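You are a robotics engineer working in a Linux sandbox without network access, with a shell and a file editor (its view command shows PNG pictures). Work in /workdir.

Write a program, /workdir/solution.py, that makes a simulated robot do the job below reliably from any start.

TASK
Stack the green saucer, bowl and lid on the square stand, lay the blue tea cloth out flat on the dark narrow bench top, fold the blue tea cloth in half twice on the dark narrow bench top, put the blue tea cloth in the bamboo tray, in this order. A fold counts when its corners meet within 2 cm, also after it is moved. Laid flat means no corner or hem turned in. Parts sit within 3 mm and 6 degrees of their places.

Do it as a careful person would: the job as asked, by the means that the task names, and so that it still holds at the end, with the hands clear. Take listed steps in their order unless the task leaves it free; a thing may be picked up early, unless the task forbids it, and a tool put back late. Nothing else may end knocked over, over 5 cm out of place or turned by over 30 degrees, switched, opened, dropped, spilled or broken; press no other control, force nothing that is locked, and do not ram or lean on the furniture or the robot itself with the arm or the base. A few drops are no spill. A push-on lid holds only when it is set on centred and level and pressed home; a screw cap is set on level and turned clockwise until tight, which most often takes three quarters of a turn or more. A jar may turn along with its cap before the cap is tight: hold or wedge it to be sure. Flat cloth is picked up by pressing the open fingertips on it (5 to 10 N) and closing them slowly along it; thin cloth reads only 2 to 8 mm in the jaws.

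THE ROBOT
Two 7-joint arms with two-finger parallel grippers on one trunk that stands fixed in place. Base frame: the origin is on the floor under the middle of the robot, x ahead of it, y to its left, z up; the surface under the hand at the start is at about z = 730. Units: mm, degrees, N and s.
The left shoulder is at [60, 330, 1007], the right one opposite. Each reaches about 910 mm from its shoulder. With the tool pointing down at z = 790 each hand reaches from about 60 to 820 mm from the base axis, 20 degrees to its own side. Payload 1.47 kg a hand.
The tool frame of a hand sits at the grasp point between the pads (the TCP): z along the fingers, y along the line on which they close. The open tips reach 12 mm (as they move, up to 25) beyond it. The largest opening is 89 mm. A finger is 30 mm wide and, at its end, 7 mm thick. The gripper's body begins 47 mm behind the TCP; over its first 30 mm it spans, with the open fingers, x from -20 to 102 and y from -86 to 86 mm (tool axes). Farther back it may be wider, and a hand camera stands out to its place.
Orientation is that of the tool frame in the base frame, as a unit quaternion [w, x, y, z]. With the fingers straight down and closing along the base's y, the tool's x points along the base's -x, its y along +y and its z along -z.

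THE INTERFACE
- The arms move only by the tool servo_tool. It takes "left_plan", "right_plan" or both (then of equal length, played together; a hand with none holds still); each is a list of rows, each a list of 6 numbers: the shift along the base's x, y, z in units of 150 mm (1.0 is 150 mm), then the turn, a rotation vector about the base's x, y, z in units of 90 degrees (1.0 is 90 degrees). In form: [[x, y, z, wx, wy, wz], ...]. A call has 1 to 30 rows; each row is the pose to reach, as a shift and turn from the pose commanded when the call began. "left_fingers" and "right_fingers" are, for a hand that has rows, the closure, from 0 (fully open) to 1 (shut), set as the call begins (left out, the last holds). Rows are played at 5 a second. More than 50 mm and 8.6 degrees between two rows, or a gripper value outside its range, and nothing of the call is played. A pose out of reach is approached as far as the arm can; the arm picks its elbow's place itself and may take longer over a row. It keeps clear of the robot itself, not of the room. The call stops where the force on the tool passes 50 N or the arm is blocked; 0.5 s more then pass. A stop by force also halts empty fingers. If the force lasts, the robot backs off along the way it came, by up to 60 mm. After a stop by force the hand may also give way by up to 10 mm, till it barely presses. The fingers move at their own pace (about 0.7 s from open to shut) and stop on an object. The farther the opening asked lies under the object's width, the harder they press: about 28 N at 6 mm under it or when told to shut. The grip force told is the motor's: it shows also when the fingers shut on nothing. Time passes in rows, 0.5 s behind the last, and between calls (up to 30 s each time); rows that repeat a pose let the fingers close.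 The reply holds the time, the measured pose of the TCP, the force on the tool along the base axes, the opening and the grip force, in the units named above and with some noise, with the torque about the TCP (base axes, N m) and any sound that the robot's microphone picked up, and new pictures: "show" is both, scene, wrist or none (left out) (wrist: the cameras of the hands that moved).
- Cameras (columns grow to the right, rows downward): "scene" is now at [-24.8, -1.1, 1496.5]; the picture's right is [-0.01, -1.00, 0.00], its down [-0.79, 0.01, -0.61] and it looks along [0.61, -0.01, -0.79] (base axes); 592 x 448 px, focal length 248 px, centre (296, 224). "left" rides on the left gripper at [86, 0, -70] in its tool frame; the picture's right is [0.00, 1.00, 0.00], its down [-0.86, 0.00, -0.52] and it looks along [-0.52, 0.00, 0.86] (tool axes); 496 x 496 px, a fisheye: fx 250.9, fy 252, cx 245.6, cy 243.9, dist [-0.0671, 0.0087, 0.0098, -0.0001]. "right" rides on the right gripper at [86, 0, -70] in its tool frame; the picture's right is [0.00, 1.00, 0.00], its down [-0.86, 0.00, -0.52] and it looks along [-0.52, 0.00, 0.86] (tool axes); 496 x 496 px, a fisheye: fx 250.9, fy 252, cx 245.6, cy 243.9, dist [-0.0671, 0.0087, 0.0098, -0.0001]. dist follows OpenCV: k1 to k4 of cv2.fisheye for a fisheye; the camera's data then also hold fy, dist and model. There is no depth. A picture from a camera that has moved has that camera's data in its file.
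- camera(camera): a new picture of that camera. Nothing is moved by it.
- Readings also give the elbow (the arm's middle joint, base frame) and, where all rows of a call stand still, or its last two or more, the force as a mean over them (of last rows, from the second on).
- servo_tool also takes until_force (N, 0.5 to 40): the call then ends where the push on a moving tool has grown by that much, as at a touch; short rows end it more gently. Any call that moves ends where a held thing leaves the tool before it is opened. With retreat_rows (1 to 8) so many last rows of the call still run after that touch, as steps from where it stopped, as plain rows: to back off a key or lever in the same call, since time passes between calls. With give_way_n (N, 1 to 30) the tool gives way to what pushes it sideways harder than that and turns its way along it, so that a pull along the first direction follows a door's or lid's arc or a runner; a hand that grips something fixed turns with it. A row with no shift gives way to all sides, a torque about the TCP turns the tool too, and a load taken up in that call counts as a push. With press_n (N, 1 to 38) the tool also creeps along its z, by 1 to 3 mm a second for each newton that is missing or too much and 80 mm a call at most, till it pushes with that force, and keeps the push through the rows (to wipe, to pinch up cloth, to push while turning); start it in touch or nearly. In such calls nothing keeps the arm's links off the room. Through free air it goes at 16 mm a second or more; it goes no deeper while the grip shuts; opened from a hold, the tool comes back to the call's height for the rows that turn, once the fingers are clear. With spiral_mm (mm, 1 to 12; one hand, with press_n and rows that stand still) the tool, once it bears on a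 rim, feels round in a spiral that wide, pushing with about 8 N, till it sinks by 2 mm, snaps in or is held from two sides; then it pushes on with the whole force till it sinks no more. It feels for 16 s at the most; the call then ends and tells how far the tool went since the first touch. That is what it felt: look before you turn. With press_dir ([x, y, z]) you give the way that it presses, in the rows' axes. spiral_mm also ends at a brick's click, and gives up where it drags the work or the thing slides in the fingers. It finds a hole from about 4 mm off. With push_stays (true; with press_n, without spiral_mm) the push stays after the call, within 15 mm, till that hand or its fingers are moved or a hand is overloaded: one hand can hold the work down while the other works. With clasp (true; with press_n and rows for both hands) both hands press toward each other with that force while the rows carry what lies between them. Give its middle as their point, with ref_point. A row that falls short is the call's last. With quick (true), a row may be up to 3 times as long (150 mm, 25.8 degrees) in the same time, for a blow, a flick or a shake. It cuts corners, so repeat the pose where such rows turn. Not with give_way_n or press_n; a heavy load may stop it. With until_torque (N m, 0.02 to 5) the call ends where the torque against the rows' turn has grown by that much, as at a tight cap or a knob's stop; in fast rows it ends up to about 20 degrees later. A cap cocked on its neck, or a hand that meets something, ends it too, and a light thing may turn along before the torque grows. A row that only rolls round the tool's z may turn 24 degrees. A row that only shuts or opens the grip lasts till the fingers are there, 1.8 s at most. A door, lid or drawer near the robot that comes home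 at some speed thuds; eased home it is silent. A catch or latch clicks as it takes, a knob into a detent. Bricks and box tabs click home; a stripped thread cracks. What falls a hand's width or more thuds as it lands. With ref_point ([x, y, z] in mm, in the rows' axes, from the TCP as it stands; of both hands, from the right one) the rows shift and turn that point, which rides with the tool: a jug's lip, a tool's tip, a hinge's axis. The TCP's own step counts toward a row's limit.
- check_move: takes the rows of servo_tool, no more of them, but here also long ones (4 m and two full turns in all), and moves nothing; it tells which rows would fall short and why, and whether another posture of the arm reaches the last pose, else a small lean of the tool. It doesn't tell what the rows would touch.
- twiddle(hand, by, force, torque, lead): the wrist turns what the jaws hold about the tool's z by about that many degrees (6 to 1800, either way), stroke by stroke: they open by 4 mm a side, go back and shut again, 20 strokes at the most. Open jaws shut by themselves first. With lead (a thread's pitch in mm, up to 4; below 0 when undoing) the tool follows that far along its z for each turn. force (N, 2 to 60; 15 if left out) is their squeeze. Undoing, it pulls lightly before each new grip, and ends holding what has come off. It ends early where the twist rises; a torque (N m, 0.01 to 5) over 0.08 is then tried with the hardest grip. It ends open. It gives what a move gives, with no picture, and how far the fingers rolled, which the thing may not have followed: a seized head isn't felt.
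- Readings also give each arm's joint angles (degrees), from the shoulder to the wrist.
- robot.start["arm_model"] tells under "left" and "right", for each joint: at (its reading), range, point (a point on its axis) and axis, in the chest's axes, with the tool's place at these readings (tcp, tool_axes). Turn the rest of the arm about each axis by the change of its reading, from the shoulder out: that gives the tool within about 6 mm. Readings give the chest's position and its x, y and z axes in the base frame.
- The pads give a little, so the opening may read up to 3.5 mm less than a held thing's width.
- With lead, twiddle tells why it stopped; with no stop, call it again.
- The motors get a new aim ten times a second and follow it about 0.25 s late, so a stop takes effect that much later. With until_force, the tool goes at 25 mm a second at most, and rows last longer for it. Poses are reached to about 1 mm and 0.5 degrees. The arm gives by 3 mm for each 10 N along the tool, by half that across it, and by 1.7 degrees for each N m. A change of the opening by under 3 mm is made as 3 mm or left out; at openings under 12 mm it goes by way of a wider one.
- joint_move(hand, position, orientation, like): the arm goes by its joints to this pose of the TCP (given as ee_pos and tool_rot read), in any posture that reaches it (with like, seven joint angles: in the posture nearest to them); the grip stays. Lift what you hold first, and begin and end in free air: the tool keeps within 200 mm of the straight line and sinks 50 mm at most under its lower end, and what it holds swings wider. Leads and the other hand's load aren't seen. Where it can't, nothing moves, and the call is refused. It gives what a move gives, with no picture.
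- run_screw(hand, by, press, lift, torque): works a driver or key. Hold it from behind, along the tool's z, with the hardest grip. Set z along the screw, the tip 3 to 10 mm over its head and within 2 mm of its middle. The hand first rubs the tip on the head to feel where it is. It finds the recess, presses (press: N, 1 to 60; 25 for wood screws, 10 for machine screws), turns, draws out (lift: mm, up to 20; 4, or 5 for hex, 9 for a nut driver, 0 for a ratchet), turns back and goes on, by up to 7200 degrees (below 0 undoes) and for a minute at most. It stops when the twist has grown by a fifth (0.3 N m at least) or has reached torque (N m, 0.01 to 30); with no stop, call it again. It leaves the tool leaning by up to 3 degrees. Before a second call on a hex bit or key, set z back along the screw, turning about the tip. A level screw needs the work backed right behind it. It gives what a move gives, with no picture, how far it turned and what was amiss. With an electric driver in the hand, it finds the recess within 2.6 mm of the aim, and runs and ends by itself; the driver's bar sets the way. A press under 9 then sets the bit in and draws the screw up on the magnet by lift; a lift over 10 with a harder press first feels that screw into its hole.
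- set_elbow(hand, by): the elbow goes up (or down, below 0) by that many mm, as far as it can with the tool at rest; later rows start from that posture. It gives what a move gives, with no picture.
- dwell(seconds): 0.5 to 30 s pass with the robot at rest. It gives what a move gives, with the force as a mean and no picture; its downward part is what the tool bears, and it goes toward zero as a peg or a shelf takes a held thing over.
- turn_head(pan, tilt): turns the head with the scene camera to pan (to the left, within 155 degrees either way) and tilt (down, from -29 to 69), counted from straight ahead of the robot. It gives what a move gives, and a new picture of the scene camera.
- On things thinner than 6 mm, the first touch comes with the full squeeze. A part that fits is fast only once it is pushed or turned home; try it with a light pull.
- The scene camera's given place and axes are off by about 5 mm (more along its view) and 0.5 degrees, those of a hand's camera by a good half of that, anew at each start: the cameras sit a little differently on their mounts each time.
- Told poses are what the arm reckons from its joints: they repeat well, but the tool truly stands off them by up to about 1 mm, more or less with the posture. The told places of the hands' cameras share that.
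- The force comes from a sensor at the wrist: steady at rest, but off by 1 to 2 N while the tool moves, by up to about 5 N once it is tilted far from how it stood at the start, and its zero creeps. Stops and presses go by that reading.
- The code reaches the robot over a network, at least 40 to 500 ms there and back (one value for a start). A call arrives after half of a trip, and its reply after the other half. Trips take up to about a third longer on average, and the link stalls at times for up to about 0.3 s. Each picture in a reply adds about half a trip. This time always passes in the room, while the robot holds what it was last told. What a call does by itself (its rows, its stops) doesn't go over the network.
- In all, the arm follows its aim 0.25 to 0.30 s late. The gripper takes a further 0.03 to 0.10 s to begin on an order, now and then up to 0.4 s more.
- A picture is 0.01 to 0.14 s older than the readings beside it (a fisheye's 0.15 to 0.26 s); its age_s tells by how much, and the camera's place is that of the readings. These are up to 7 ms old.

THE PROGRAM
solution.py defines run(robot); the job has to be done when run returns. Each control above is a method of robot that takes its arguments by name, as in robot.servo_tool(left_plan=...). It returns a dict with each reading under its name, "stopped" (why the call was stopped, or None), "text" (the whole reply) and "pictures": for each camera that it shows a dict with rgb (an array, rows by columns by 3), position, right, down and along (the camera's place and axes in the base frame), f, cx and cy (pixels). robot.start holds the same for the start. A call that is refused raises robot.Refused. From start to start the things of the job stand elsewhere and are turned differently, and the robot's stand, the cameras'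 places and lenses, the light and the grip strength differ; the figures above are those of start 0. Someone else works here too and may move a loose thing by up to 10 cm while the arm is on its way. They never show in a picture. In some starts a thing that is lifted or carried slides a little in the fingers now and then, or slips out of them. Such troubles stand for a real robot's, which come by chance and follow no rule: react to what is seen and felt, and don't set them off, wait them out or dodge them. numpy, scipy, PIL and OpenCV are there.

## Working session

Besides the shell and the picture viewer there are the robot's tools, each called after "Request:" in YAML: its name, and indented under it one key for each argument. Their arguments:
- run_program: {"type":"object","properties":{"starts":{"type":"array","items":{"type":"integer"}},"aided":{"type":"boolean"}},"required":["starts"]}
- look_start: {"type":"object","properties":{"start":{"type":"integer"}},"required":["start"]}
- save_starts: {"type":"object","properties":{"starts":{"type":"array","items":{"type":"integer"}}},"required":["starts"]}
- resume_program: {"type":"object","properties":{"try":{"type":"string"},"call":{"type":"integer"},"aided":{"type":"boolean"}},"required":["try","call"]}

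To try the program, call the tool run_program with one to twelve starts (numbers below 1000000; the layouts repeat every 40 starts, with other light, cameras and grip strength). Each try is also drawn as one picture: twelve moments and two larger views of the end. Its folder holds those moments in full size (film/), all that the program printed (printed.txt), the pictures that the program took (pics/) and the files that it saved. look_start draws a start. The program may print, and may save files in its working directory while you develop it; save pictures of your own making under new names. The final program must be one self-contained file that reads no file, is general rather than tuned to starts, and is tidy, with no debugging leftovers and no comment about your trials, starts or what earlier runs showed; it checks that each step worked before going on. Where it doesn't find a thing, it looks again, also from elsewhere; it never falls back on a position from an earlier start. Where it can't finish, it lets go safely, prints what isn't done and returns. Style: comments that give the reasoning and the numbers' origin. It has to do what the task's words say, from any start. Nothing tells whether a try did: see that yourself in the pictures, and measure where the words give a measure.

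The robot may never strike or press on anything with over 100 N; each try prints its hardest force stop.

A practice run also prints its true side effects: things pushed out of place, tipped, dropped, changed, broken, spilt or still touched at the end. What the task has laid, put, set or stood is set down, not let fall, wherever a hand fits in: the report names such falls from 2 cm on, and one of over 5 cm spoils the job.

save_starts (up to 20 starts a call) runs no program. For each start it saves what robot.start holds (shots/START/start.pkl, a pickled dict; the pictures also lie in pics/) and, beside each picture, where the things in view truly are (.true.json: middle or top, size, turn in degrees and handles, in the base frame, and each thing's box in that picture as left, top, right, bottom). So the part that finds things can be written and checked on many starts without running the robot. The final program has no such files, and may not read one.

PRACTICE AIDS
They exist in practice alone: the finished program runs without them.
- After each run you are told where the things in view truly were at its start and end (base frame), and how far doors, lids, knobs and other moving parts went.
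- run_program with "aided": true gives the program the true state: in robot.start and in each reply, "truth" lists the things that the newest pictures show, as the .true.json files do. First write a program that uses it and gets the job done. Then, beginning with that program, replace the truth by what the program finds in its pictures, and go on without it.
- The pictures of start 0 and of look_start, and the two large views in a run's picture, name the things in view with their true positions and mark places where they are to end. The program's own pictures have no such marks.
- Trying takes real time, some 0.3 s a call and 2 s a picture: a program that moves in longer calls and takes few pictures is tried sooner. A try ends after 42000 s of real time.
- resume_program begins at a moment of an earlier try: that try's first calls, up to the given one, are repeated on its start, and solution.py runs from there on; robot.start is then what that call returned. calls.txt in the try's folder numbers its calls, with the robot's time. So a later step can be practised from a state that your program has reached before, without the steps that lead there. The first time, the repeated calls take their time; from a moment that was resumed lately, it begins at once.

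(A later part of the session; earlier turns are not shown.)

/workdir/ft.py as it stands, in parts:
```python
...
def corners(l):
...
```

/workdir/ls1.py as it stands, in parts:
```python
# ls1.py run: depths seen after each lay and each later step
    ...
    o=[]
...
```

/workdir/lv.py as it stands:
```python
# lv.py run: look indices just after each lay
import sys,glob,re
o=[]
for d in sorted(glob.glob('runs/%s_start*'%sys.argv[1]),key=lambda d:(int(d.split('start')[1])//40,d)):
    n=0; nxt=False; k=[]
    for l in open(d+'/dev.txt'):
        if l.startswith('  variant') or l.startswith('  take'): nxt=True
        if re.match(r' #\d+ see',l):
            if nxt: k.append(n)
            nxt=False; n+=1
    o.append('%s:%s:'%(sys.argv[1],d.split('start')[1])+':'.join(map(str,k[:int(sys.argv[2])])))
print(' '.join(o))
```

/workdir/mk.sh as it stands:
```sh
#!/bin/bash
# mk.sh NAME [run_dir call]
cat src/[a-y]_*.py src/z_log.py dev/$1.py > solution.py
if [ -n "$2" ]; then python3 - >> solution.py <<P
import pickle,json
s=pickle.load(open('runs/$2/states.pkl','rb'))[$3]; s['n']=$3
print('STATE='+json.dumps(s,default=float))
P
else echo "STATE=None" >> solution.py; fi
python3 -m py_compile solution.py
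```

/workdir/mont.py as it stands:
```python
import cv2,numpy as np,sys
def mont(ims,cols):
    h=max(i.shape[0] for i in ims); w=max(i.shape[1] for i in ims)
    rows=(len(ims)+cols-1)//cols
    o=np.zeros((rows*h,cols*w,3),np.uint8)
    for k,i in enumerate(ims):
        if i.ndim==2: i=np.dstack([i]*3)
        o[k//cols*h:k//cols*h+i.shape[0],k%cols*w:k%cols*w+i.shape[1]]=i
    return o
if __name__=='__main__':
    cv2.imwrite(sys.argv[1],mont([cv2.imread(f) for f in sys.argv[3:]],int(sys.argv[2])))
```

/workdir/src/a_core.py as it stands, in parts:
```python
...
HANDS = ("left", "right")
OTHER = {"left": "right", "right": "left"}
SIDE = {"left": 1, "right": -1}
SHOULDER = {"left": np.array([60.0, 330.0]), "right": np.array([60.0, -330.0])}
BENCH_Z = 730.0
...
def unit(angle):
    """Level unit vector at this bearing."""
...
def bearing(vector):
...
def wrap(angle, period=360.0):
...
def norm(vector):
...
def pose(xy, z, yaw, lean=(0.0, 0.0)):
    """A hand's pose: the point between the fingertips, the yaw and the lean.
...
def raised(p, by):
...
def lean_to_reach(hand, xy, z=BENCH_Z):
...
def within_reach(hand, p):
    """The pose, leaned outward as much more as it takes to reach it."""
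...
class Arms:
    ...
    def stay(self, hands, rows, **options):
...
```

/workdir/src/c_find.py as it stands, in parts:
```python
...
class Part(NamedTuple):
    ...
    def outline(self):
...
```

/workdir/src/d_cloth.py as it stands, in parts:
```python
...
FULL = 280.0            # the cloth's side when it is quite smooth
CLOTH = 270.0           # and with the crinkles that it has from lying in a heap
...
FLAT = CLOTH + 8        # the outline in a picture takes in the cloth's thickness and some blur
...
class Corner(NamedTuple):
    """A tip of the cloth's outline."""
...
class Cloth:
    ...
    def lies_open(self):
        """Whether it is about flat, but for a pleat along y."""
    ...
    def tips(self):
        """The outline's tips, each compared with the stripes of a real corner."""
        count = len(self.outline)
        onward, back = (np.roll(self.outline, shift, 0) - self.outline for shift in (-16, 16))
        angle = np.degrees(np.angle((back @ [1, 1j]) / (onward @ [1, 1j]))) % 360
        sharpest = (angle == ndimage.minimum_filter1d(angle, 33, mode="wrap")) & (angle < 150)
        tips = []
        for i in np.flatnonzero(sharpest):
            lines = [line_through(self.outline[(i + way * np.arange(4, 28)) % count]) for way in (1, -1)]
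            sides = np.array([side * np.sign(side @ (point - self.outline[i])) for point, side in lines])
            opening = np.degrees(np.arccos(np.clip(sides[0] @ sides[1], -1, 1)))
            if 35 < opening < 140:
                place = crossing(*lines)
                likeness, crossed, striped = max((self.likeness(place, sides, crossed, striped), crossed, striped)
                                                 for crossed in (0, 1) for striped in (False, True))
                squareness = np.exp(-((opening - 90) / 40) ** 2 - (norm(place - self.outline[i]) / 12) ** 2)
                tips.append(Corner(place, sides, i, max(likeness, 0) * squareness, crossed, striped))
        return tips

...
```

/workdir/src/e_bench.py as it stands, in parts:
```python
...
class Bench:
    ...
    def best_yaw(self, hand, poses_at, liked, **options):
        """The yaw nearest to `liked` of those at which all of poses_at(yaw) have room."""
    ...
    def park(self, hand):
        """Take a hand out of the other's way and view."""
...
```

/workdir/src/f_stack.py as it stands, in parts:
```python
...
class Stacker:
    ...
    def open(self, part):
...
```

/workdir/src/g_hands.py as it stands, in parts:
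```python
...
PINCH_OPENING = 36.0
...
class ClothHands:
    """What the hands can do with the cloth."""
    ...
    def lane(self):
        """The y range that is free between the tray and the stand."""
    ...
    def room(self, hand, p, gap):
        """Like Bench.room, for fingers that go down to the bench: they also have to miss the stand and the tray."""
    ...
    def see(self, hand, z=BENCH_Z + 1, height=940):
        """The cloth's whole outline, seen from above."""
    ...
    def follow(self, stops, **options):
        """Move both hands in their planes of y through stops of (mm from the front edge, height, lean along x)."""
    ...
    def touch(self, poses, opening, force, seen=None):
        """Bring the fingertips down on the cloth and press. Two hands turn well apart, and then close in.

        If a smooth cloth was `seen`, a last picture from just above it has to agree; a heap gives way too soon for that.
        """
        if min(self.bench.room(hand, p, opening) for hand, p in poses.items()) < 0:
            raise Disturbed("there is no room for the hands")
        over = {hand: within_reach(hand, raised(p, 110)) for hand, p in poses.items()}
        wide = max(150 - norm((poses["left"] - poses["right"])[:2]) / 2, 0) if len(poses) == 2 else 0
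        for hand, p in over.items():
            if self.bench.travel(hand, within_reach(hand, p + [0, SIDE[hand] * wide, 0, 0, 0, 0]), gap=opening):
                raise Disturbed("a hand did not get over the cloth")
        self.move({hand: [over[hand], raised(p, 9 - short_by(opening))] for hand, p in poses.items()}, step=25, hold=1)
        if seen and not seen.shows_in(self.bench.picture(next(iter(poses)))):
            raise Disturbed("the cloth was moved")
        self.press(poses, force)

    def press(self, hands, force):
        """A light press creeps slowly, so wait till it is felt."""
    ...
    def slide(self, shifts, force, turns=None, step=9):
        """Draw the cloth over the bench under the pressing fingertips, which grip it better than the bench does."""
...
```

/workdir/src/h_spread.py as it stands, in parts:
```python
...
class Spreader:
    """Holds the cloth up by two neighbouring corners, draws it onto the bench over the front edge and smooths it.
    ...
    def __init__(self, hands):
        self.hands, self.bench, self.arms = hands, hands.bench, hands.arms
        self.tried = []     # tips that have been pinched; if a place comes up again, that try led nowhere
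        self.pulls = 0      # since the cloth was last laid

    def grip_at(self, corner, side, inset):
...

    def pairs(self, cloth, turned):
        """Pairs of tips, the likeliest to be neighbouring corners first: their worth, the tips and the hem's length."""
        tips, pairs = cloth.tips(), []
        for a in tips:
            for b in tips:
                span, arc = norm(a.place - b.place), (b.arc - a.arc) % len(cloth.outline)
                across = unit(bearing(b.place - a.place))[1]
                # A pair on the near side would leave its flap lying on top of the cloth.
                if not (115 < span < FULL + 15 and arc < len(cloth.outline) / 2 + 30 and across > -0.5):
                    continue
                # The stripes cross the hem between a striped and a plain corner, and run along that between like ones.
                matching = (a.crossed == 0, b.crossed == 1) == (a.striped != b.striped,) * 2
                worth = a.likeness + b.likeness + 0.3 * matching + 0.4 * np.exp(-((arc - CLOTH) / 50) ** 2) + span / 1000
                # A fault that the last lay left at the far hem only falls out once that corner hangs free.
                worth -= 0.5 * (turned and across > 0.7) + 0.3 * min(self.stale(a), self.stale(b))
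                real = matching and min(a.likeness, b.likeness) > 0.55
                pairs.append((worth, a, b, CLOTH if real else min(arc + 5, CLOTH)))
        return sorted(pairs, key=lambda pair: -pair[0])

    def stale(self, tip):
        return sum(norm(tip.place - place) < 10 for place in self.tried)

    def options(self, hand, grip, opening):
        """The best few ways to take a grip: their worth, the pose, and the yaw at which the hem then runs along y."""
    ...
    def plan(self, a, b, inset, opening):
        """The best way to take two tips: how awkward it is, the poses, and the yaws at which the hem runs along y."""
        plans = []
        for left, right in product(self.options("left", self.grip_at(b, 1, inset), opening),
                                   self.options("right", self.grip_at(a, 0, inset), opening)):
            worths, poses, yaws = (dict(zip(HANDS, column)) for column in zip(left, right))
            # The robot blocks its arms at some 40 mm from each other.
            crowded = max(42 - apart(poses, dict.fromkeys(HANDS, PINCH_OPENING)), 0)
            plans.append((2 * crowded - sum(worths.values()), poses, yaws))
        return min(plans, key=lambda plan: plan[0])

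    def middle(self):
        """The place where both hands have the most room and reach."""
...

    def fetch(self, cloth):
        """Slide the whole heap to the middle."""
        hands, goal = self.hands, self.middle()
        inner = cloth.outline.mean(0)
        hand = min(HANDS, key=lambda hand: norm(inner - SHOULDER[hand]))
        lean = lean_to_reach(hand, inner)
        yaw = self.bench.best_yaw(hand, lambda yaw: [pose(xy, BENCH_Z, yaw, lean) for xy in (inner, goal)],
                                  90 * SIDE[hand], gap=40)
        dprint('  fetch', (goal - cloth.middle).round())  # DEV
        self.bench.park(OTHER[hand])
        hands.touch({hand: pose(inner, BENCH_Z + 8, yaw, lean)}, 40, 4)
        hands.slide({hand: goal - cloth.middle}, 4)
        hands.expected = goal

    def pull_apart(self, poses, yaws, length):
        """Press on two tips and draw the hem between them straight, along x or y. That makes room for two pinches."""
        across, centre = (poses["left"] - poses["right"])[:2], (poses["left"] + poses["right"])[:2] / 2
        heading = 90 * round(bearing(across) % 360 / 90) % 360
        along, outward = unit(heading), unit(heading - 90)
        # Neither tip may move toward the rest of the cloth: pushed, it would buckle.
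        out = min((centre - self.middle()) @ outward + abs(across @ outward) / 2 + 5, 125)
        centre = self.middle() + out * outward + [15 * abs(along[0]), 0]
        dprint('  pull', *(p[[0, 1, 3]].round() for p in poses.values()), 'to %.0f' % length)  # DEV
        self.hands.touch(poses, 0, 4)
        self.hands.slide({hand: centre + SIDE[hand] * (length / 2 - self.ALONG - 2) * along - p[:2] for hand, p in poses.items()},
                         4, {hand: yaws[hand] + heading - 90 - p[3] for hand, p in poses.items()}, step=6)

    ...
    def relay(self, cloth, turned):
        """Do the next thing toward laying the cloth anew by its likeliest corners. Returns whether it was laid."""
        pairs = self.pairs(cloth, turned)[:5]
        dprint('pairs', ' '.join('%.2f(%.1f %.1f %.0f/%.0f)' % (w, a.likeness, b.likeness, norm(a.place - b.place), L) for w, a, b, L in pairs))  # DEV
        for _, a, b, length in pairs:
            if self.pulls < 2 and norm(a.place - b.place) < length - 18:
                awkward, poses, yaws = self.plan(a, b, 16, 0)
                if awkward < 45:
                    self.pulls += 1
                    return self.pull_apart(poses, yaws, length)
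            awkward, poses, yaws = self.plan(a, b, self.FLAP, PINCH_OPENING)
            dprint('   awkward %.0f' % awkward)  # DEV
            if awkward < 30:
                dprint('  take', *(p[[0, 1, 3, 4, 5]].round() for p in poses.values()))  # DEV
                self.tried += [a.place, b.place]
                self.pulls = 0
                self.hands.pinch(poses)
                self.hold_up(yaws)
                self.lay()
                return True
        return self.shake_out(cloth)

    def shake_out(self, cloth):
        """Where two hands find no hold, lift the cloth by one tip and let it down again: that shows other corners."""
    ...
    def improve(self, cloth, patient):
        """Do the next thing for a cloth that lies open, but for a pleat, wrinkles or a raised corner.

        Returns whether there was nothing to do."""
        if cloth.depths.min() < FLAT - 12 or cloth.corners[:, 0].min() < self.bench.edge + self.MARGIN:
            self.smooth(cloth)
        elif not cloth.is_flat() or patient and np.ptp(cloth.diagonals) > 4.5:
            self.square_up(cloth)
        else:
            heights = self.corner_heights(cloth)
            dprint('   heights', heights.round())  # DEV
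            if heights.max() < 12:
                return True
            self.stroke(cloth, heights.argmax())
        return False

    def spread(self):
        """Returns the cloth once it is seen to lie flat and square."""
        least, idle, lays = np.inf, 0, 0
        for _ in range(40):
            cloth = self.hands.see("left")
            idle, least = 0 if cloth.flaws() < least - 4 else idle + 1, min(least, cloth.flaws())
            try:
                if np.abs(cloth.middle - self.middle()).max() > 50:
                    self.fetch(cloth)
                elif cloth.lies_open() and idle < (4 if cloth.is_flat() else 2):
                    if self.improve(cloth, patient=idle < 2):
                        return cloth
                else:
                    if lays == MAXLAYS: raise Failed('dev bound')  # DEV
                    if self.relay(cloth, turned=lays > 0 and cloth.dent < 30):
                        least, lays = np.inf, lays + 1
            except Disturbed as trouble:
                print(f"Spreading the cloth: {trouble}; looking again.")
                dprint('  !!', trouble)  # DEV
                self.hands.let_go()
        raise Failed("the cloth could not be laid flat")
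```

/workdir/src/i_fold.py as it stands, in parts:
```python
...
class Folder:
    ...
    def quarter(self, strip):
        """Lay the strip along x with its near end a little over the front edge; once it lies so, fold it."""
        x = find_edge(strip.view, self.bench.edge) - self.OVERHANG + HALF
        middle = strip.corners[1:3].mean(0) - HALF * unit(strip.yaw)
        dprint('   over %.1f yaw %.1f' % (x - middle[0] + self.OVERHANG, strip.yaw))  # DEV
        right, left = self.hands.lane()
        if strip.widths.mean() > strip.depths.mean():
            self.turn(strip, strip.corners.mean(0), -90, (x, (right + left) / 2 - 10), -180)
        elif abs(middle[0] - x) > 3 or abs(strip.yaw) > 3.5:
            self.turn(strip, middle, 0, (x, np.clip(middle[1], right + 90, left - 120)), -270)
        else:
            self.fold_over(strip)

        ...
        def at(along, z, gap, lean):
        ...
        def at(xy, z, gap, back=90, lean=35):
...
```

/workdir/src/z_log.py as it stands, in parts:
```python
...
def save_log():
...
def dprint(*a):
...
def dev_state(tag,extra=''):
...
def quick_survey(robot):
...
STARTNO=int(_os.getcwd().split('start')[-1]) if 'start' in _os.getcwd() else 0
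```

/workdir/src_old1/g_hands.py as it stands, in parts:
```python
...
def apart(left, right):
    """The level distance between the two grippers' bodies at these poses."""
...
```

View /workdir/v/a.png

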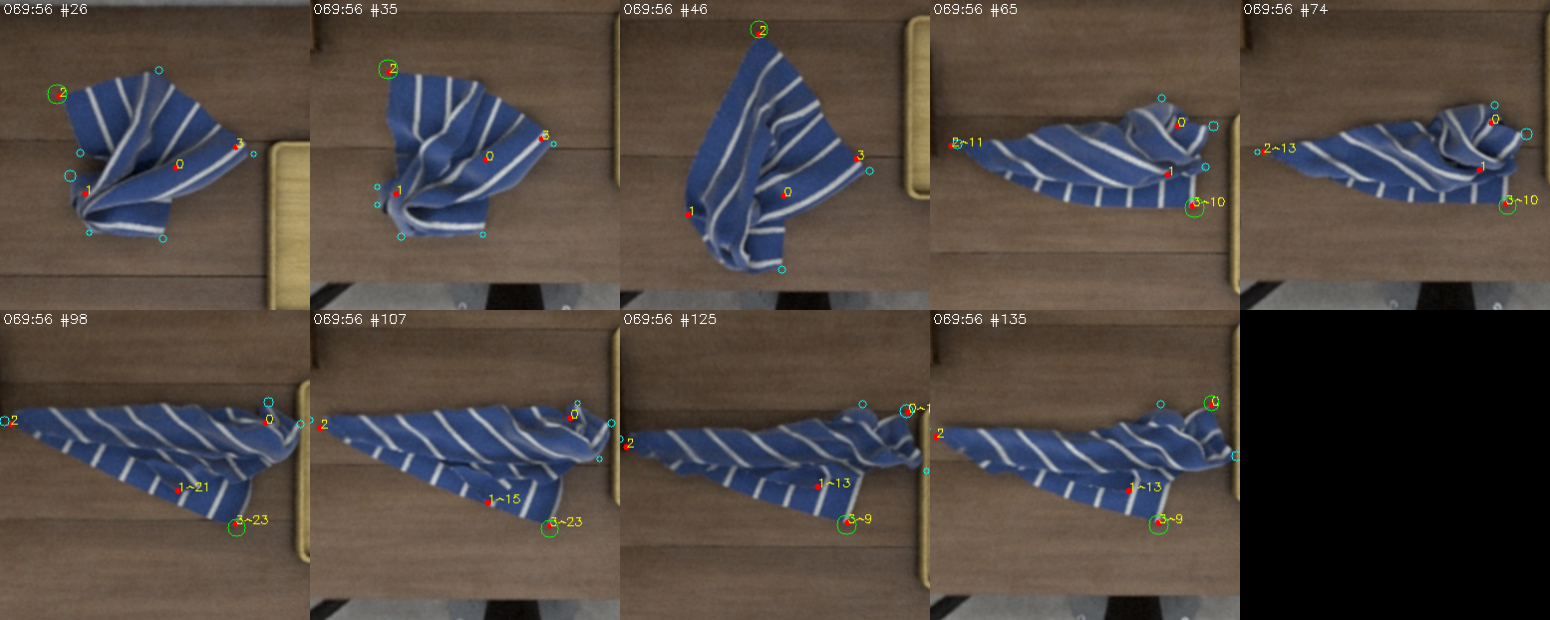

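```bash
cd /workdir; python3 - <<'E'
p='src/h_spread.py'; s=open(p).read()
a=s.index('    def pairs('); b=s.index('    def stale(')
s=s[:a]+'''    def pairs(self, cloth, turned):
        """Pairs of tips, the likeliest to be neighbouring corners first: their worth, the tips and the hem's length."""
        tips, pairs = cloth.tips(), []
        for a, b in product(tips, tips):
            span, arc = norm(a.place - b.place), (b.arc - a.arc) % len(cloth.outline)
            if 115 < span < FULL + 25 and arc < len(cloth.outline) / 2 + 30:
                # The stripes cross the hem between a striped and a plain corner, and run along that between like ones.
                real = (min(a.likeness, b.likeness) > 0.55
                        and (a.crossed == 0, b.crossed == 1) == (a.striped != b.striped,) * 2)
                worth = a.likeness + b.likeness + 0.3 * real + 0.3 * np.exp(-((arc - CLOTH) / 70) ** 2) + span / 1000
                # The far side is the handiest; but a fault that the last lay left there only falls out if it hangs free.
                far = unit(bearing(b.place - a.place))[1]
                worth += 0.25 * far - 0.75 * (turned and far > 0.7) - 0.3 * min(self.stale(a), self.stale(b))
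                pairs.append((worth, a, b, CLOTH if real else min(arc + 5, CLOTH)))
        return sorted(pairs, key=lambda pair: -pair[0])

'''+s[b:]
s=s.replace('''        plans = []
        for left, right in product(self.options("left", self.grip_at(b, 1, inset), opening),
                                   self.options("right", self.grip_at(a, 0, inset), opening)):
            worths, poses, yaws = (dict(zip(HANDS, column)) for column in zip(left, right))
            # The robot blocks its arms at some 40 mm from each other.
            crowded = max(42 - apart(poses, dict.fromkeys(HANDS, PINCH_OPENING)), 0)
            plans.append((2 * crowded - sum(worths.values()), poses, yaws))
        return min(plans, key=lambda plan: plan[0])
''','''        best, gaps = (np.inf, None, None), dict.fromkeys(HANDS, PINCH_OPENING)
        if unit(bearing(b.place - a.place))[1] < -0.5:
            return best     # on the near side the arms would have to cross
        for left, right in product(self.options("left", self.grip_at(b, 1, inset), opening),
                                   self.options("right", self.grip_at(a, 0, inset), opening)):
            worths, poses, yaws = (dict(zip(HANDS, column)) for column in zip(left, right))
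            awkward = -sum(worths.values())
            if awkward < best[0]:
                # The robot blocks its arms at some 40 mm from each other. On the way down they are still in the open.
                over = {hand: within_reach(hand, raised(p, 120)) for hand, p in poses.items()}
                awkward += 2 * max(42 - apart(poses, gaps), 32 - apart(over, gaps), 0)
                best = min(best, (awkward, poses, yaws), key=lambda plan: plan[0])
        return best
''')
a=s.index('    def fetch('); b=s.index('    def pull_apart(')
s=s[:a]+'''    def fetch(self, cloth, turn=0.0):
        """Slide the whole cloth to the middle, and turn it on the way."""
        hands, goal = self.hands, self.middle()
        inner = cloth.outline.mean(0)
        hand = min(HANDS, key=lambda hand: norm(inner - SHOULDER[hand]))
        lean = lean_to_reach(hand, inner)
        yaw = self.bench.best_yaw(hand, lambda yaw: [pose(inner, BENCH_Z, yaw, lean), pose(goal, BENCH_Z, yaw + turn, lean)],
                                  90 * SIDE[hand], gap=55)
        dprint('  fetch', (goal - cloth.middle).round(), round(turn))  # DEV
        self.bench.park(OTHER[hand])
        hands.touch({hand: pose(inner, BENCH_Z + 8, yaw, lean)}, 55, 4)
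        hands.slide({hand: goal - cloth.middle}, 4, {hand: turn})
        hands.expected = goal

'''+s[b:]
s=s.replace('''        for _, a, b, length in pairs:
''','''        for worth, a, b, length in pairs:
            if worth < pairs[0][0] - 0.35 and self.slides < 3:
                break
''').replace('''        return self.shake_out(cloth)
''','''        if pairs and self.slides < 3:
            # The best pair can't be taken as it lies: turn it to the far side.
            self.slides += 1
            _, a, b, _ = pairs[0]
            return self.fetch(cloth, wrap(90 - bearing(b.place - a.place)))
        return self.shake_out(cloth)
''').replace('self.pulls < 2','self.slides < 3').replace('self.pulls = 0      # since','self.slides = 0     # pulls and turns since').replace('self.pulls','self.slides')
s=s.replace('''                if np.abs(cloth.middle - self.middle()).max() > 50:
                    self.fetch(cloth)
''','''                if np.abs(cloth.middle - self.middle()).max() > 60:
                    self.fetch(cloth, -cloth.yaw * cloth.lies_open())
''')
s=s.replace('''        if cloth.depths.min() < FLAT - 12 or''','''        right, left = self.hands.lane()
        if cloth.corners[:, 1].min() < right - 5 or cloth.corners[:, 1].max() > left + 5:
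            self.fetch(cloth, -cloth.yaw)
        elif cloth.depths.min() < FLAT - 12 or''')
open(p,'w').write(s)
p='src/d_cloth.py'; s=open(p).read()
s=s.replace('''                tips.append(Corner(place, sides, i, max(likeness, 0) * squareness, crossed, striped))
''','''                # A corner that is curled or doubled hides its stripes, but makes a sharper tip than most folds do.
                sharpness = np.interp(opening, (55, 80), (0.4, 0))
                tips.append(Corner(place, sides, i, max(likeness * squareness, sharpness), crossed, striped))
''')
open(p,'w').write(s)
p='src/g_hands.py'; s=open(p).read()
s=s.replace('if min(self.bench.room(hand, p, opening) for','if min(self.room(hand, p, opening) for')
open(p,'w').write(s)
E
cat > dev/l1.py <<'E'
MAXLAYS=3
def ending(self,v):
    H=self.hands
    H.follow([(-15,CLOTH,0)],step=25,hold=3)
    def start(x,lean): H.follow([(-15,100,0),(x,50,lean)],step=20)
    if v==0: x=85; start(x,0); H.follow([(x,42,0),(x-25,17,0),(x-30,9,0),(x-15,8,0)],step=5,hold=1)
    if v==1: x=85; start(x,20); H.follow([(x,36,20),(x-25,10,20),(x-10,7,0)],step=5,hold=1)
    if v==2: x=60; start(x,0); H.follow([(x,42,0),(x-25,17,0),(x-30,10,0),(x-2,9,0)],step=5,hold=1)
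    if v==3: x=60; start(x,20); H.follow([(x,36,20),(x-25,11,20),(x+10,11,20),(x+15,7,0)],step=5,hold=1)
    H.press(HANDS,3); self.arms.stay(HANDS,5,gap=50,press_n=3)
    dev_state('opened')
    H.slide({h:(self.bench.edge+250-self.arms.at[h][0],0) for h in HANDS},3)
    H.expected=np.array([self.bench.edge+150,np.mean(H.lane())])
def run(robot):
    t0=_time.time()
    robot,B=quick_survey(robot)
    H=ClothHands(B); S=Spreader(H); V=[STARTNO//40%4]
    def lay(self): dprint('  variant',V[0]); ending(self,V[0])
    Spreader.lay=lay
    dprint('STACKED #%d edge %.0f lane %.0f %.0f'%(robot.n,B.edge,*H.lane()))
    try:
        cloth=S.spread(); dprint('FLAT')
        if robot.n<130: S.tried=[]; S.relay(cloth,False); H.see('left')
    except (Failed,Disturbed) as e: print('FAILED',e)
    finally: dev_state('END','real %.0f'%(_time.time()-t0)); save_log()
E
./mk.sh l1
```

```text
(no output)
```

Request:
run_program:
  starts: [19,59,99,139,11,51,91,131]
  aided: true

```text
start 19: the program ran to its end; ended at 311 s after 136 calls; force stops 0; side effects: none; picture: runs/070_start19/film.png
truly, at the start (base frame, mm): square brewing stand middle [527.0, 270.0, 737.0], turned 154.0 degrees; green saucer middle [593.0, 427.0, 739.0], turned -41.0 degrees; brewing bowl middle [472.0, 437.0, 753.0], turned -167.0 degrees; brewing bowl lid middle [387.0, 337.0, 743.0], turned -55.0 degrees; blue tea cloth middle [616.0, 57.0, 747.0], its own corners [[601.0, 7.0, 731.0], [590.0, 117.0, 731.0], [721.0, 119.0, 731.0], [605.0, -67.0, 731.0]], 33% lying open; dark narrow bench top top [574.0, -215.0, 730.0], turned -90.0 degrees; cloth tray top [550.0, -205.0, 735.0], turned -90.0 degrees; bamboo tray middle [550.0, -205.0, 739.0], turned -90.0 degrees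; upper lantern storey middle [460.0, -405.0, 750.0], turned -90.0 degrees
truly, at the end (base frame, mm): square brewing stand middle [527.0, 270.0, 737.0], turned 154.0 degrees; green saucer middle [593.0, 427.0, 739.0], turned -41.0 degrees; brewing bowl middle [472.0, 437.0, 753.0], turned -167.0 degrees; brewing bowl lid middle [387.0, 337.0, 743.0], turned -55.0 degrees; blue tea cloth middle [553.0, 27.0, 733.0], its own corners [[446.0, -110.0, 753.0], [414.0, 150.0, 731.0], [662.0, 168.0, 731.0], [665.0, -96.0, 731.0]], 81% lying open; dark narrow bench top top [574.0, -215.0, 730.0], turned -90.0 degrees; cloth tray top [550.0, -205.0, 735.0], turned -90.0 degrees; upper lantern storey middle [460.0, -405.0, 750.0], turned -90.0 degrees; lantern floor middle [460.0, -505.0, 745.0], turned -90.0 degrees; large lantern roof middle [585.0, -450.0, 753.0], turned -90.0 degrees; bamboo tray middle [550.0, -205.0, 739.0], turned -90.0 degrees; frog finial middle [450.0, -620.0, 746.0], turned -90.0 degrees; finished pagoda lantern middle [728.0, -480.0, 869.0], turned -90.0 degrees; lantern plinth middle [590.0, -630.0, 748.0], turned -90.0 degrees; red candle middle [460.0, -740.0, 742.0], turned -90.0 degrees

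start 59: the program ran to its end; ended at 261 s after 112 calls; force stops 0; side effects: none; picture: runs/070_start59/film.png
truly, at the start (base frame, mm): square brewing stand middle [527.0, 270.0, 737.0], turned 154.0 degrees; green saucer middle [593.0, 427.0, 739.0], turned -41.0 degrees; brewing bowl middle [472.0, 437.0, 753.0], turned -167.0 degrees; brewing bowl lid middle [387.0, 337.0, 743.0], turned -55.0 degrees; blue tea cloth middle [616.0, 56.0, 747.0], its own corners [[601.0, 6.0, 731.0], [590.0, 117.0, 731.0], [721.0, 118.0, 731.0], [605.0, -68.0, 731.0]], 33% lying open; dark narrow bench top top [574.0, -215.0, 730.0], turned -90.0 degrees; cloth tray top [550.0, -205.0, 735.0], turned -90.0 degrees; bamboo tray middle [550.0, -205.0, 739.0], turned -90.0 degrees
truly, at the end (base frame, mm): square brewing stand middle [527.0, 270.0, 737.0], turned 154.0 degrees; green saucer middle [593.0, 427.0, 739.0], turned -41.0 degrees; brewing bowl middle [472.0, 437.0, 753.0], turned -167.0 degrees; brewing bowl lid middle [387.0, 337.0, 743.0], turned -55.0 degrees; blue tea cloth middle [555.0, 33.0, 732.0], its own corners [[441.0, -111.0, 731.0], [426.0, 164.0, 731.0], [653.0, 170.0, 731.0], [664.0, -93.0, 731.0]], 79% lying open; dark narrow bench top top [574.0, -215.0, 730.0], turned -90.0 degrees; cloth tray top [550.0, -205.0, 735.0], turned -90.0 degrees; upper lantern storey middle [460.0, -405.0, 750.0], turned -90.0 degrees; lantern floor middle [460.0, -505.0, 745.0], turned -90.0 degrees; large lantern roof middle [585.0, -450.0, 753.0], turned -90.0 degrees; bamboo tray middle [550.0, -205.0, 739.0], turned -90.0 degrees; frog finial middle [450.0, -620.0, 746.0], turned -90.0 degrees; finished pagoda lantern middle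 [727.0, -480.0, 869.0], turned -90.0 degrees; lantern plinth middle [589.0, -630.0, 748.0], turned -90.0 degrees; red candle middle [460.0, -740.0, 742.0], turned -90.0 degrees

start 99: the program ran to its end; ended at 285 s after 137 calls; force stops 0; side effects: none; picture: runs/070_start99/film.png
truly, at the start (base frame, mm): square brewing stand middle [527.0, 270.0, 737.0], turned 154.0 degrees; green saucer middle [593.0, 427.0, 739.0], turned -41.0 degrees; brewing bowl middle [472.0, 437.0, 753.0], turned -167.0 degrees; brewing bowl lid middle [387.0, 337.0, 743.0], turned -55.0 degrees; blue tea cloth middle [616.0, 56.0, 747.0], its own corners [[601.0, 6.0, 731.0], [590.0, 117.0, 731.0], [721.0, 118.0, 731.0], [605.0, -68.0, 731.0]], 33% lying open; dark narrow bench top top [574.0, -215.0, 730.0], turned -90.0 degrees; cloth tray top [550.0, -205.0, 735.0], turned -90.0 degrees; bamboo tray middle [550.0, -205.0, 739.0], turned -90.0 degrees; lotus bud middle [477.0, 762.0, 796.0], turned -90.0 degrees; small pink petal middle [338.0, 747.0, 769.0], turned 0.0 degrees; upper lantern storey middle [460.0, -405.0, 750.0], turned -90.0 degrees
truly, at the end (base frame, mm): square brewing stand middle [527.0, 270.0, 737.0], turned 154.0 degrees; green saucer middle [593.0, 427.0, 739.0], turned -41.0 degrees; brewing bowl middle [472.0, 437.0, 753.0], turned -167.0 degrees; brewing bowl lid middle [387.0, 337.0, 743.0], turned -55.0 degrees; blue tea cloth middle [518.0, 35.0, 731.0], its own corners [[381.0, -106.0, 732.0], [379.0, 168.0, 732.0], [653.0, 176.0, 731.0], [657.0, -100.0, 731.0]], 100% lying open; dark narrow bench top top [574.0, -215.0, 730.0], turned -90.0 degrees; cloth tray top [550.0, -205.0, 735.0], turned -90.0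 degrees; upper lantern storey middle [460.0, -405.0, 750.0], turned -90.0 degrees; lantern floor middle [460.0, -505.0, 745.0], turned -90.0 degrees; large lantern roof middle [585.0, -450.0, 753.0], turned -90.0 degrees; bamboo tray middle [550.0, -205.0, 739.0], turned -90.0 degrees; frog finial middle [450.0, -620.0, 746.0], turned -90.0 degrees; finished pagoda lantern middle [727.0, -480.0, 869.0], turned -90.0 degrees; lantern plinth middle [589.0, -630.0, 748.0], turned -90.0 degrees; red candle middle [460.0, -740.0, 742.0], turned -90.0 degrees

start 139: the program ran to its end; ended at 332 s after 143 calls; force stops 0; side effects: none; picture: runs/070_start139/film.png
truly, at the start (base frame, mm): square brewing stand middle [527.0, 270.0, 737.0], turned 154.0 degrees; green saucer middle [593.0, 427.0, 739.0], turned -41.0 degrees; brewing bowl middle [472.0, 437.0, 753.0], turned -167.0 degrees; brewing bowl lid middle [387.0, 337.0, 743.0], turned -55.0 degrees; blue tea cloth middle [616.0, 57.0, 747.0], its own corners [[601.0, 7.0, 731.0], [590.0, 117.0, 731.0], [721.0, 119.0, 731.0], [605.0, -67.0, 731.0]], 33% lying open; dark narrow bench top top [574.0, -215.0, 730.0], turned -90.0 degrees; cloth tray top [550.0, -205.0, 735.0], turned -90.0 degrees; bamboo tray middle [550.0, -205.0, 739.0], turned -90.0 degrees; upper lantern storey middle [460.0, -405.0, 750.0], turned -90.0 degrees
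truly, at the end (base frame, mm): square brewing stand middle [527.0, 270.0, 737.0], turned 154.0 degrees; green saucer middle [593.0, 427.0, 739.0], turned -41.0 degrees; brewing bowl middle [472.0, 437.0, 753.0], turned -167.0 degrees; brewing bowl lid middle [387.0, 337.0, 743.0], turned -55.0 degrees; blue tea cloth middle [512.0, 40.0, 732.0], its own corners [[375.0, -98.0, 731.0], [380.0, 177.0, 731.0], [650.0, 170.0, 731.0], [653.0, -91.0, 731.0]], 94% lying open; dark narrow bench top top [574.0, -215.0, 730.0], turned -90.0 degrees; cloth tray top [550.0, -205.0, 735.0], turned -90.0 degrees; upper lantern storey middle [460.0, -405.0, 750.0], turned -90.0 degrees; lantern floor middle [460.0, -505.0, 745.0], turned -90.0 degrees; large lantern roof middle [585.0, -450.0, 753.0], turned -90.0 degrees; bamboo tray middle [550.0, -205.0, 739.0], turned -90.0 degrees; frog finial middle [450.0, -620.0, 746.0], turned -90.0 degrees; finished pagoda lantern middle [728.0, -480.0, 869.0], turned -90.0 degrees; lantern plinth middle [590.0, -630.0, 748.0], turned -90.0 degrees; red candle middle [460.0, -740.0, 742.0], turned -90.0 degrees

start 11: the program ran to its end; ended at 535 s after 208 calls; force stops 0; side effects: none; picture: runs/070_start11/film.png
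truly, at the start (base frame, mm): square brewing stand middle [723.0, 255.0, 737.0], turned 80.0 degrees; green saucer middle [719.0, 441.0, 739.0], turned 27.0 degrees; brewing bowl middle [514.0, 250.0, 753.0], turned 79.0 degrees; brewing bowl lid middle [472.0, 349.0, 743.0], turned 113.0 degrees; blue tea cloth middle [715.0, -17.0, 747.0], its own corners [[718.0, -65.0, 731.0], [691.0, 45.0, 731.0], [784.0, 66.0, 731.0], [745.0, -142.0, 731.0]], 30% lying open; dark narrow bench top top [624.0, -265.0, 730.0], turned -90.0 degrees; cloth tray top [600.0, -255.0, 735.0], turned -90.0 degrees; bamboo tray middle [600.0, -255.0, 739.0], turned -90.0 degrees; upper lantern storey middle [510.0, -455.0, 750.0], turned -90.0 degrees
truly, at the end (base frame, mm): square brewing stand middle [723.0, 255.0, 737.0], turned 80.0 degrees; green saucer middle [719.0, 441.0, 739.0], turned 27.0 degrees; brewing bowl middle [514.0, 250.0, 753.0], turned 79.0 degrees; brewing bowl lid middle [472.0, 349.0, 743.0], turned 113.0 degrees; blue tea cloth middle [585.0, 14.0, 732.0], its own corners [[446.0, 146.0, 741.0], [716.0, 156.0, 731.0], [722.0, -118.0, 731.0], [451.0, -128.0, 731.0]], 99% lying open; dark narrow bench top top [624.0, -265.0, 730.0], turned -90.0 degrees; cloth tray top [600.0, -255.0, 735.0], turned -90.0 degrees; upper lantern storey middle [510.0, -455.0, 750.0], turned -90.0 degrees; lantern floor middle [510.0, -555.0, 745.0], turned -90.0 degrees; bamboo tray middle [600.0, -255.0, 739.0], turned -90.0 degrees; large lantern roof middle [635.0, -500.0, 753.0], turned -90.0 degrees; frog finial middle [500.0, -670.0, 746.0], turned -90.0 degrees; finished pagoda lantern middle [778.0, -530.0, 869.0], turned -90.0 degrees
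Spreading the cloth: the fingers are empty; looking again.
Spreading the cloth: the fingers are empty; looking again.

start 51: the program ran to its end; ended at 324 s after 137 calls; force stops 0; side effects: none; picture: runs/070_start51/film.png
truly, at the start (base frame, mm): square brewing stand middle [723.0, 254.0, 737.0], turned 80.0 degrees; green saucer middle [719.0, 441.0, 739.0], turned 27.0 degrees; brewing bowl middle [514.0, 250.0, 753.0], turned 79.0 degrees; brewing bowl lid middle [472.0, 349.0, 743.0], turned 113.0 degrees; blue tea cloth middle [715.0, -17.0, 747.0], its own corners [[718.0, -65.0, 731.0], [691.0, 45.0, 731.0], [785.0, 66.0, 731.0], [745.0, -142.0, 731.0]], 30% lying open; dark narrow bench top top [624.0, -265.0, 730.0], turned -90.0 degrees; cloth tray top [600.0, -255.0, 735.0], turned -90.0 degrees; small pink petal middle [388.0, 697.0, 769.0], turned 0.0 degrees; small pink petal middle [388.0, 765.0, 769.0], turned 0.0 degrees; lotus bud middle [527.0, 712.0, 796.0], turned -90.0 degrees; small pink petal middle [458.0, 731.0, 769.0], turned 0.0 degrees; bamboo tray middle [600.0, -255.0, 739.0], turned -90.0 degrees; small pink petal middle [388.0, 833.0, 769.0], turned 0.0 degrees; small pink petal middle [458.0, 799.0, 769.0], turned 0.0 degrees; petal rack middle [453.0, 765.0, 740.0], turned -90.0 degrees; seed pod middle [528.0, 825.0, 771.0], turned 90.0 degrees
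truly, at the end (base frame, mm): square brewing stand middle [723.0, 254.0, 737.0], turned 80.0 degrees; green saucer middle [719.0, 441.0, 739.0], turned 27.0 degrees; brewing bowl middle [514.0, 250.0, 753.0], turned 79.0 degrees; brewing bowl lid middle [472.0, 349.0, 743.0], turned 113.0 degrees; blue tea cloth middle [589.0, 11.0, 733.0], its own corners [[447.0, 138.0, 731.0], [695.0, 149.0, 731.0], [703.0, -121.0, 731.0], [477.0, -136.0, 731.0]], 87% lying open; dark narrow bench top top [624.0, -265.0, 730.0], turned -90.0 degrees; cloth tray top [600.0, -255.0, 735.0], turned -90.0 degrees; upper lantern storey middle [510.0, -455.0, 750.0], turned -90.0 degrees; lantern floor middle [510.0, -555.0, 745.0], turned -90.0 degrees; bamboo tray middle [600.0, -255.0, 739.0], turned -90.0 degrees; large lantern roof middle [635.0, -500.0, 753.0], turned -90.0 degrees; frog finial middle [500.0, -670.0, 746.0], turned -90.0 degrees; finished pagoda lantern middle [777.0, -530.0, 869.0], turned -90.0 degrees

start 91: the program ran to its end; ended at 243 s after 102 calls; force stops 0; side effects: tea cloth on the floor; picture: runs/070_start91/film.png
truly, at the start (base frame, mm): square brewing stand middle [723.0, 254.0, 737.0], turned 80.0 degrees; green saucer middle [719.0, 441.0, 739.0], turned 27.0 degrees; brewing bowl middle [514.0, 250.0, 753.0], turned 79.0 degrees; brewing bowl lid middle [472.0, 349.0, 743.0], turned 113.0 degrees; blue tea cloth middle [715.0, -17.0, 747.0], its own corners [[718.0, -65.0, 731.0], [691.0, 45.0, 731.0], [785.0, 66.0, 731.0], [745.0, -142.0, 731.0]], 30% lying open; dark narrow bench top top [624.0, -265.0, 730.0], turned -90.0 degrees; cloth tray top [600.0, -255.0, 735.0], turned -90.0 degrees; bamboo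 tray middle [600.0, -255.0, 739.0], turned -90.0 degrees; lotus bud middle [527.0, 712.0, 796.0], turned -90.0 degrees; upper lantern storey middle [510.0, -455.0, 750.0], turned -90.0 degrees
truly, at the end (base frame, mm): square brewing stand middle [723.0, 254.0, 737.0], turned 80.0 degrees; green saucer middle [719.0, 441.0, 739.0], turned 27.0 degrees; brewing bowl middle [514.0, 250.0, 753.0], turned 79.0 degrees; brewing bowl lid middle [472.0, 349.0, 743.0], turned 113.0 degrees; blue tea cloth middle [404.0, 82.0, 11.0], its own corners [[383.0, 222.0, 4.0], [484.0, 19.0, 4.0], [416.0, -72.0, 13.0], [439.0, 155.0, 4.0]], 29% lying open; dark narrow bench top top [624.0, -265.0, 730.0], turned -90.0 degrees; cloth tray top [600.0, -255.0, 735.0], turned -90.0 degrees; upper lantern storey middle [510.0, -455.0, 750.0], turned -90.0 degrees; small pink petal middle [458.0, 731.0, 769.0], turned 0.0 degrees; brass incense cup middle [603.0, 770.0, 739.0], turned -90.0 degrees; seed pod middle [528.0, 825.0, 771.0], turned 90.0 degrees; small pink petal middle [388.0, 697.0, 769.0], turned 0.0 degrees; petal rack middle [453.0, 765.0, 740.0], turned -90.0 degrees; lantern floor middle [510.0, -555.0, 745.0], turned -90.0 degrees; small pink petal middle [388.0, 765.0, 769.0], turned 0.0 degrees; bamboo tray middle [600.0, -255.0, 739.0], turned -90.0 degrees
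FAILED the cloth was not found

start 131: the program ran to its end; ended at 322 s after 128 calls; force stops 0; side effects: none; picture: runs/070_start131/film.png
truly, at the start (base frame, mm): square brewing stand middle [723.0, 255.0, 737.0], turned 80.0 degrees; green saucer middle [719.0, 441.0, 739.0], turned 27.0 degrees; brewing bowl middle [514.0, 250.0, 753.0], turned 79.0 degrees; brewing bowl lid middle [472.0, 349.0, 743.0], turned 113.0 degrees; blue tea cloth middle [715.0, -17.0, 747.0], its own corners [[718.0, -65.0, 731.0], [691.0, 45.0, 731.0], [784.0, 66.0, 731.0], [745.0, -142.0, 731.0]], 30% lying open; dark narrow bench top top [624.0, -265.0, 730.0], turned -90.0 degrees; cloth tray top [600.0, -255.0, 735.0], turned -90.0 degrees; bamboo tray middle [600.0, -255.0, 739.0], turned -90.0 degrees; upper lantern storey middle [510.0, -455.0, 750.0], turned -90.0 degrees
truly, at the end (base frame, mm): square brewing stand middle [723.0, 255.0, 737.0], turned 80.0 degrees; green saucer middle [719.0, 441.0, 739.0], turned 27.0 degrees; brewing bowl middle [514.0, 250.0, 753.0], turned 79.0 degrees; brewing bowl lid middle [472.0, 349.0, 743.0], turned 113.0 degrees; blue tea cloth middle [563.0, 18.0, 731.0], its own corners [[435.0, 164.0, 731.0], [710.0, 141.0, 731.0], [695.0, -122.0, 731.0], [419.0, -112.0, 731.0]], 99% lying open; dark narrow bench top top [624.0, -265.0, 730.0], turned -90.0 degrees; cloth tray top [600.0, -255.0, 735.0], turned -90.0 degrees; upper lantern storey middle [510.0, -455.0, 750.0], turned -90.0 degrees; lantern floor middle [510.0, -555.0, 745.0], turned -90.0 degrees; bamboo tray middle [600.0, -255.0, 739.0], turned -90.0 degrees; large lantern roof middle [635.0, -500.0, 753.0], turned -90.0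 degrees; frog finial middle [500.0, -670.0, 746.0], turned -90.0 degrees; finished pagoda lantern middle [778.0, -530.0, 869.0], turned -90.0 degrees
```

```bash
cd /workdir; python3 ls1.py 070; python3 hv.py 6 260 $(python3 lv.py 070 3)
```

```text
070_start11 
    V0 219/291(13) fetch 197/225(21) 
    V0 255/287(9) !empt 264/285(11) !empt 266/284(15) 
    V0 262/252(8) 273/278 275/278 h13 278/277 278/279 h8 FLAT
070_start19 
    V0 266/272(16) 270/268(12) 269/269(10) 273/268(9) 274/270(9) h4 FLAT 
    V0 246/218(10)
070_start51 
    V1 276/283 
    V1 250/279(9) fetch 267/277(10) 277/279(8) h5 FLAT 
    V1 256/232(13)
070_start59 
    V1 271/275(12) 272/273(11) 272/271(9) h3 FLAT 
    V1 226/216(12)
070_start91 
    V2 280/273(13) 
    V2
070_start99 
    V2 270/272(12) 271/270(11) 274/267(10) 276/269(10) 280/271(8) 277/278 280/277 h4 FLAT
070_start131 
    V3 281/279(9) 
    V3 265/264 277/280 h6 FLAT 
    V3 278/279
070_start139 
    V3 257/273(14) 262/270(11) 260/272(10) fetch 271/282 277/279 276/280 h7 FLAT 
    V3 262/274(14)
```

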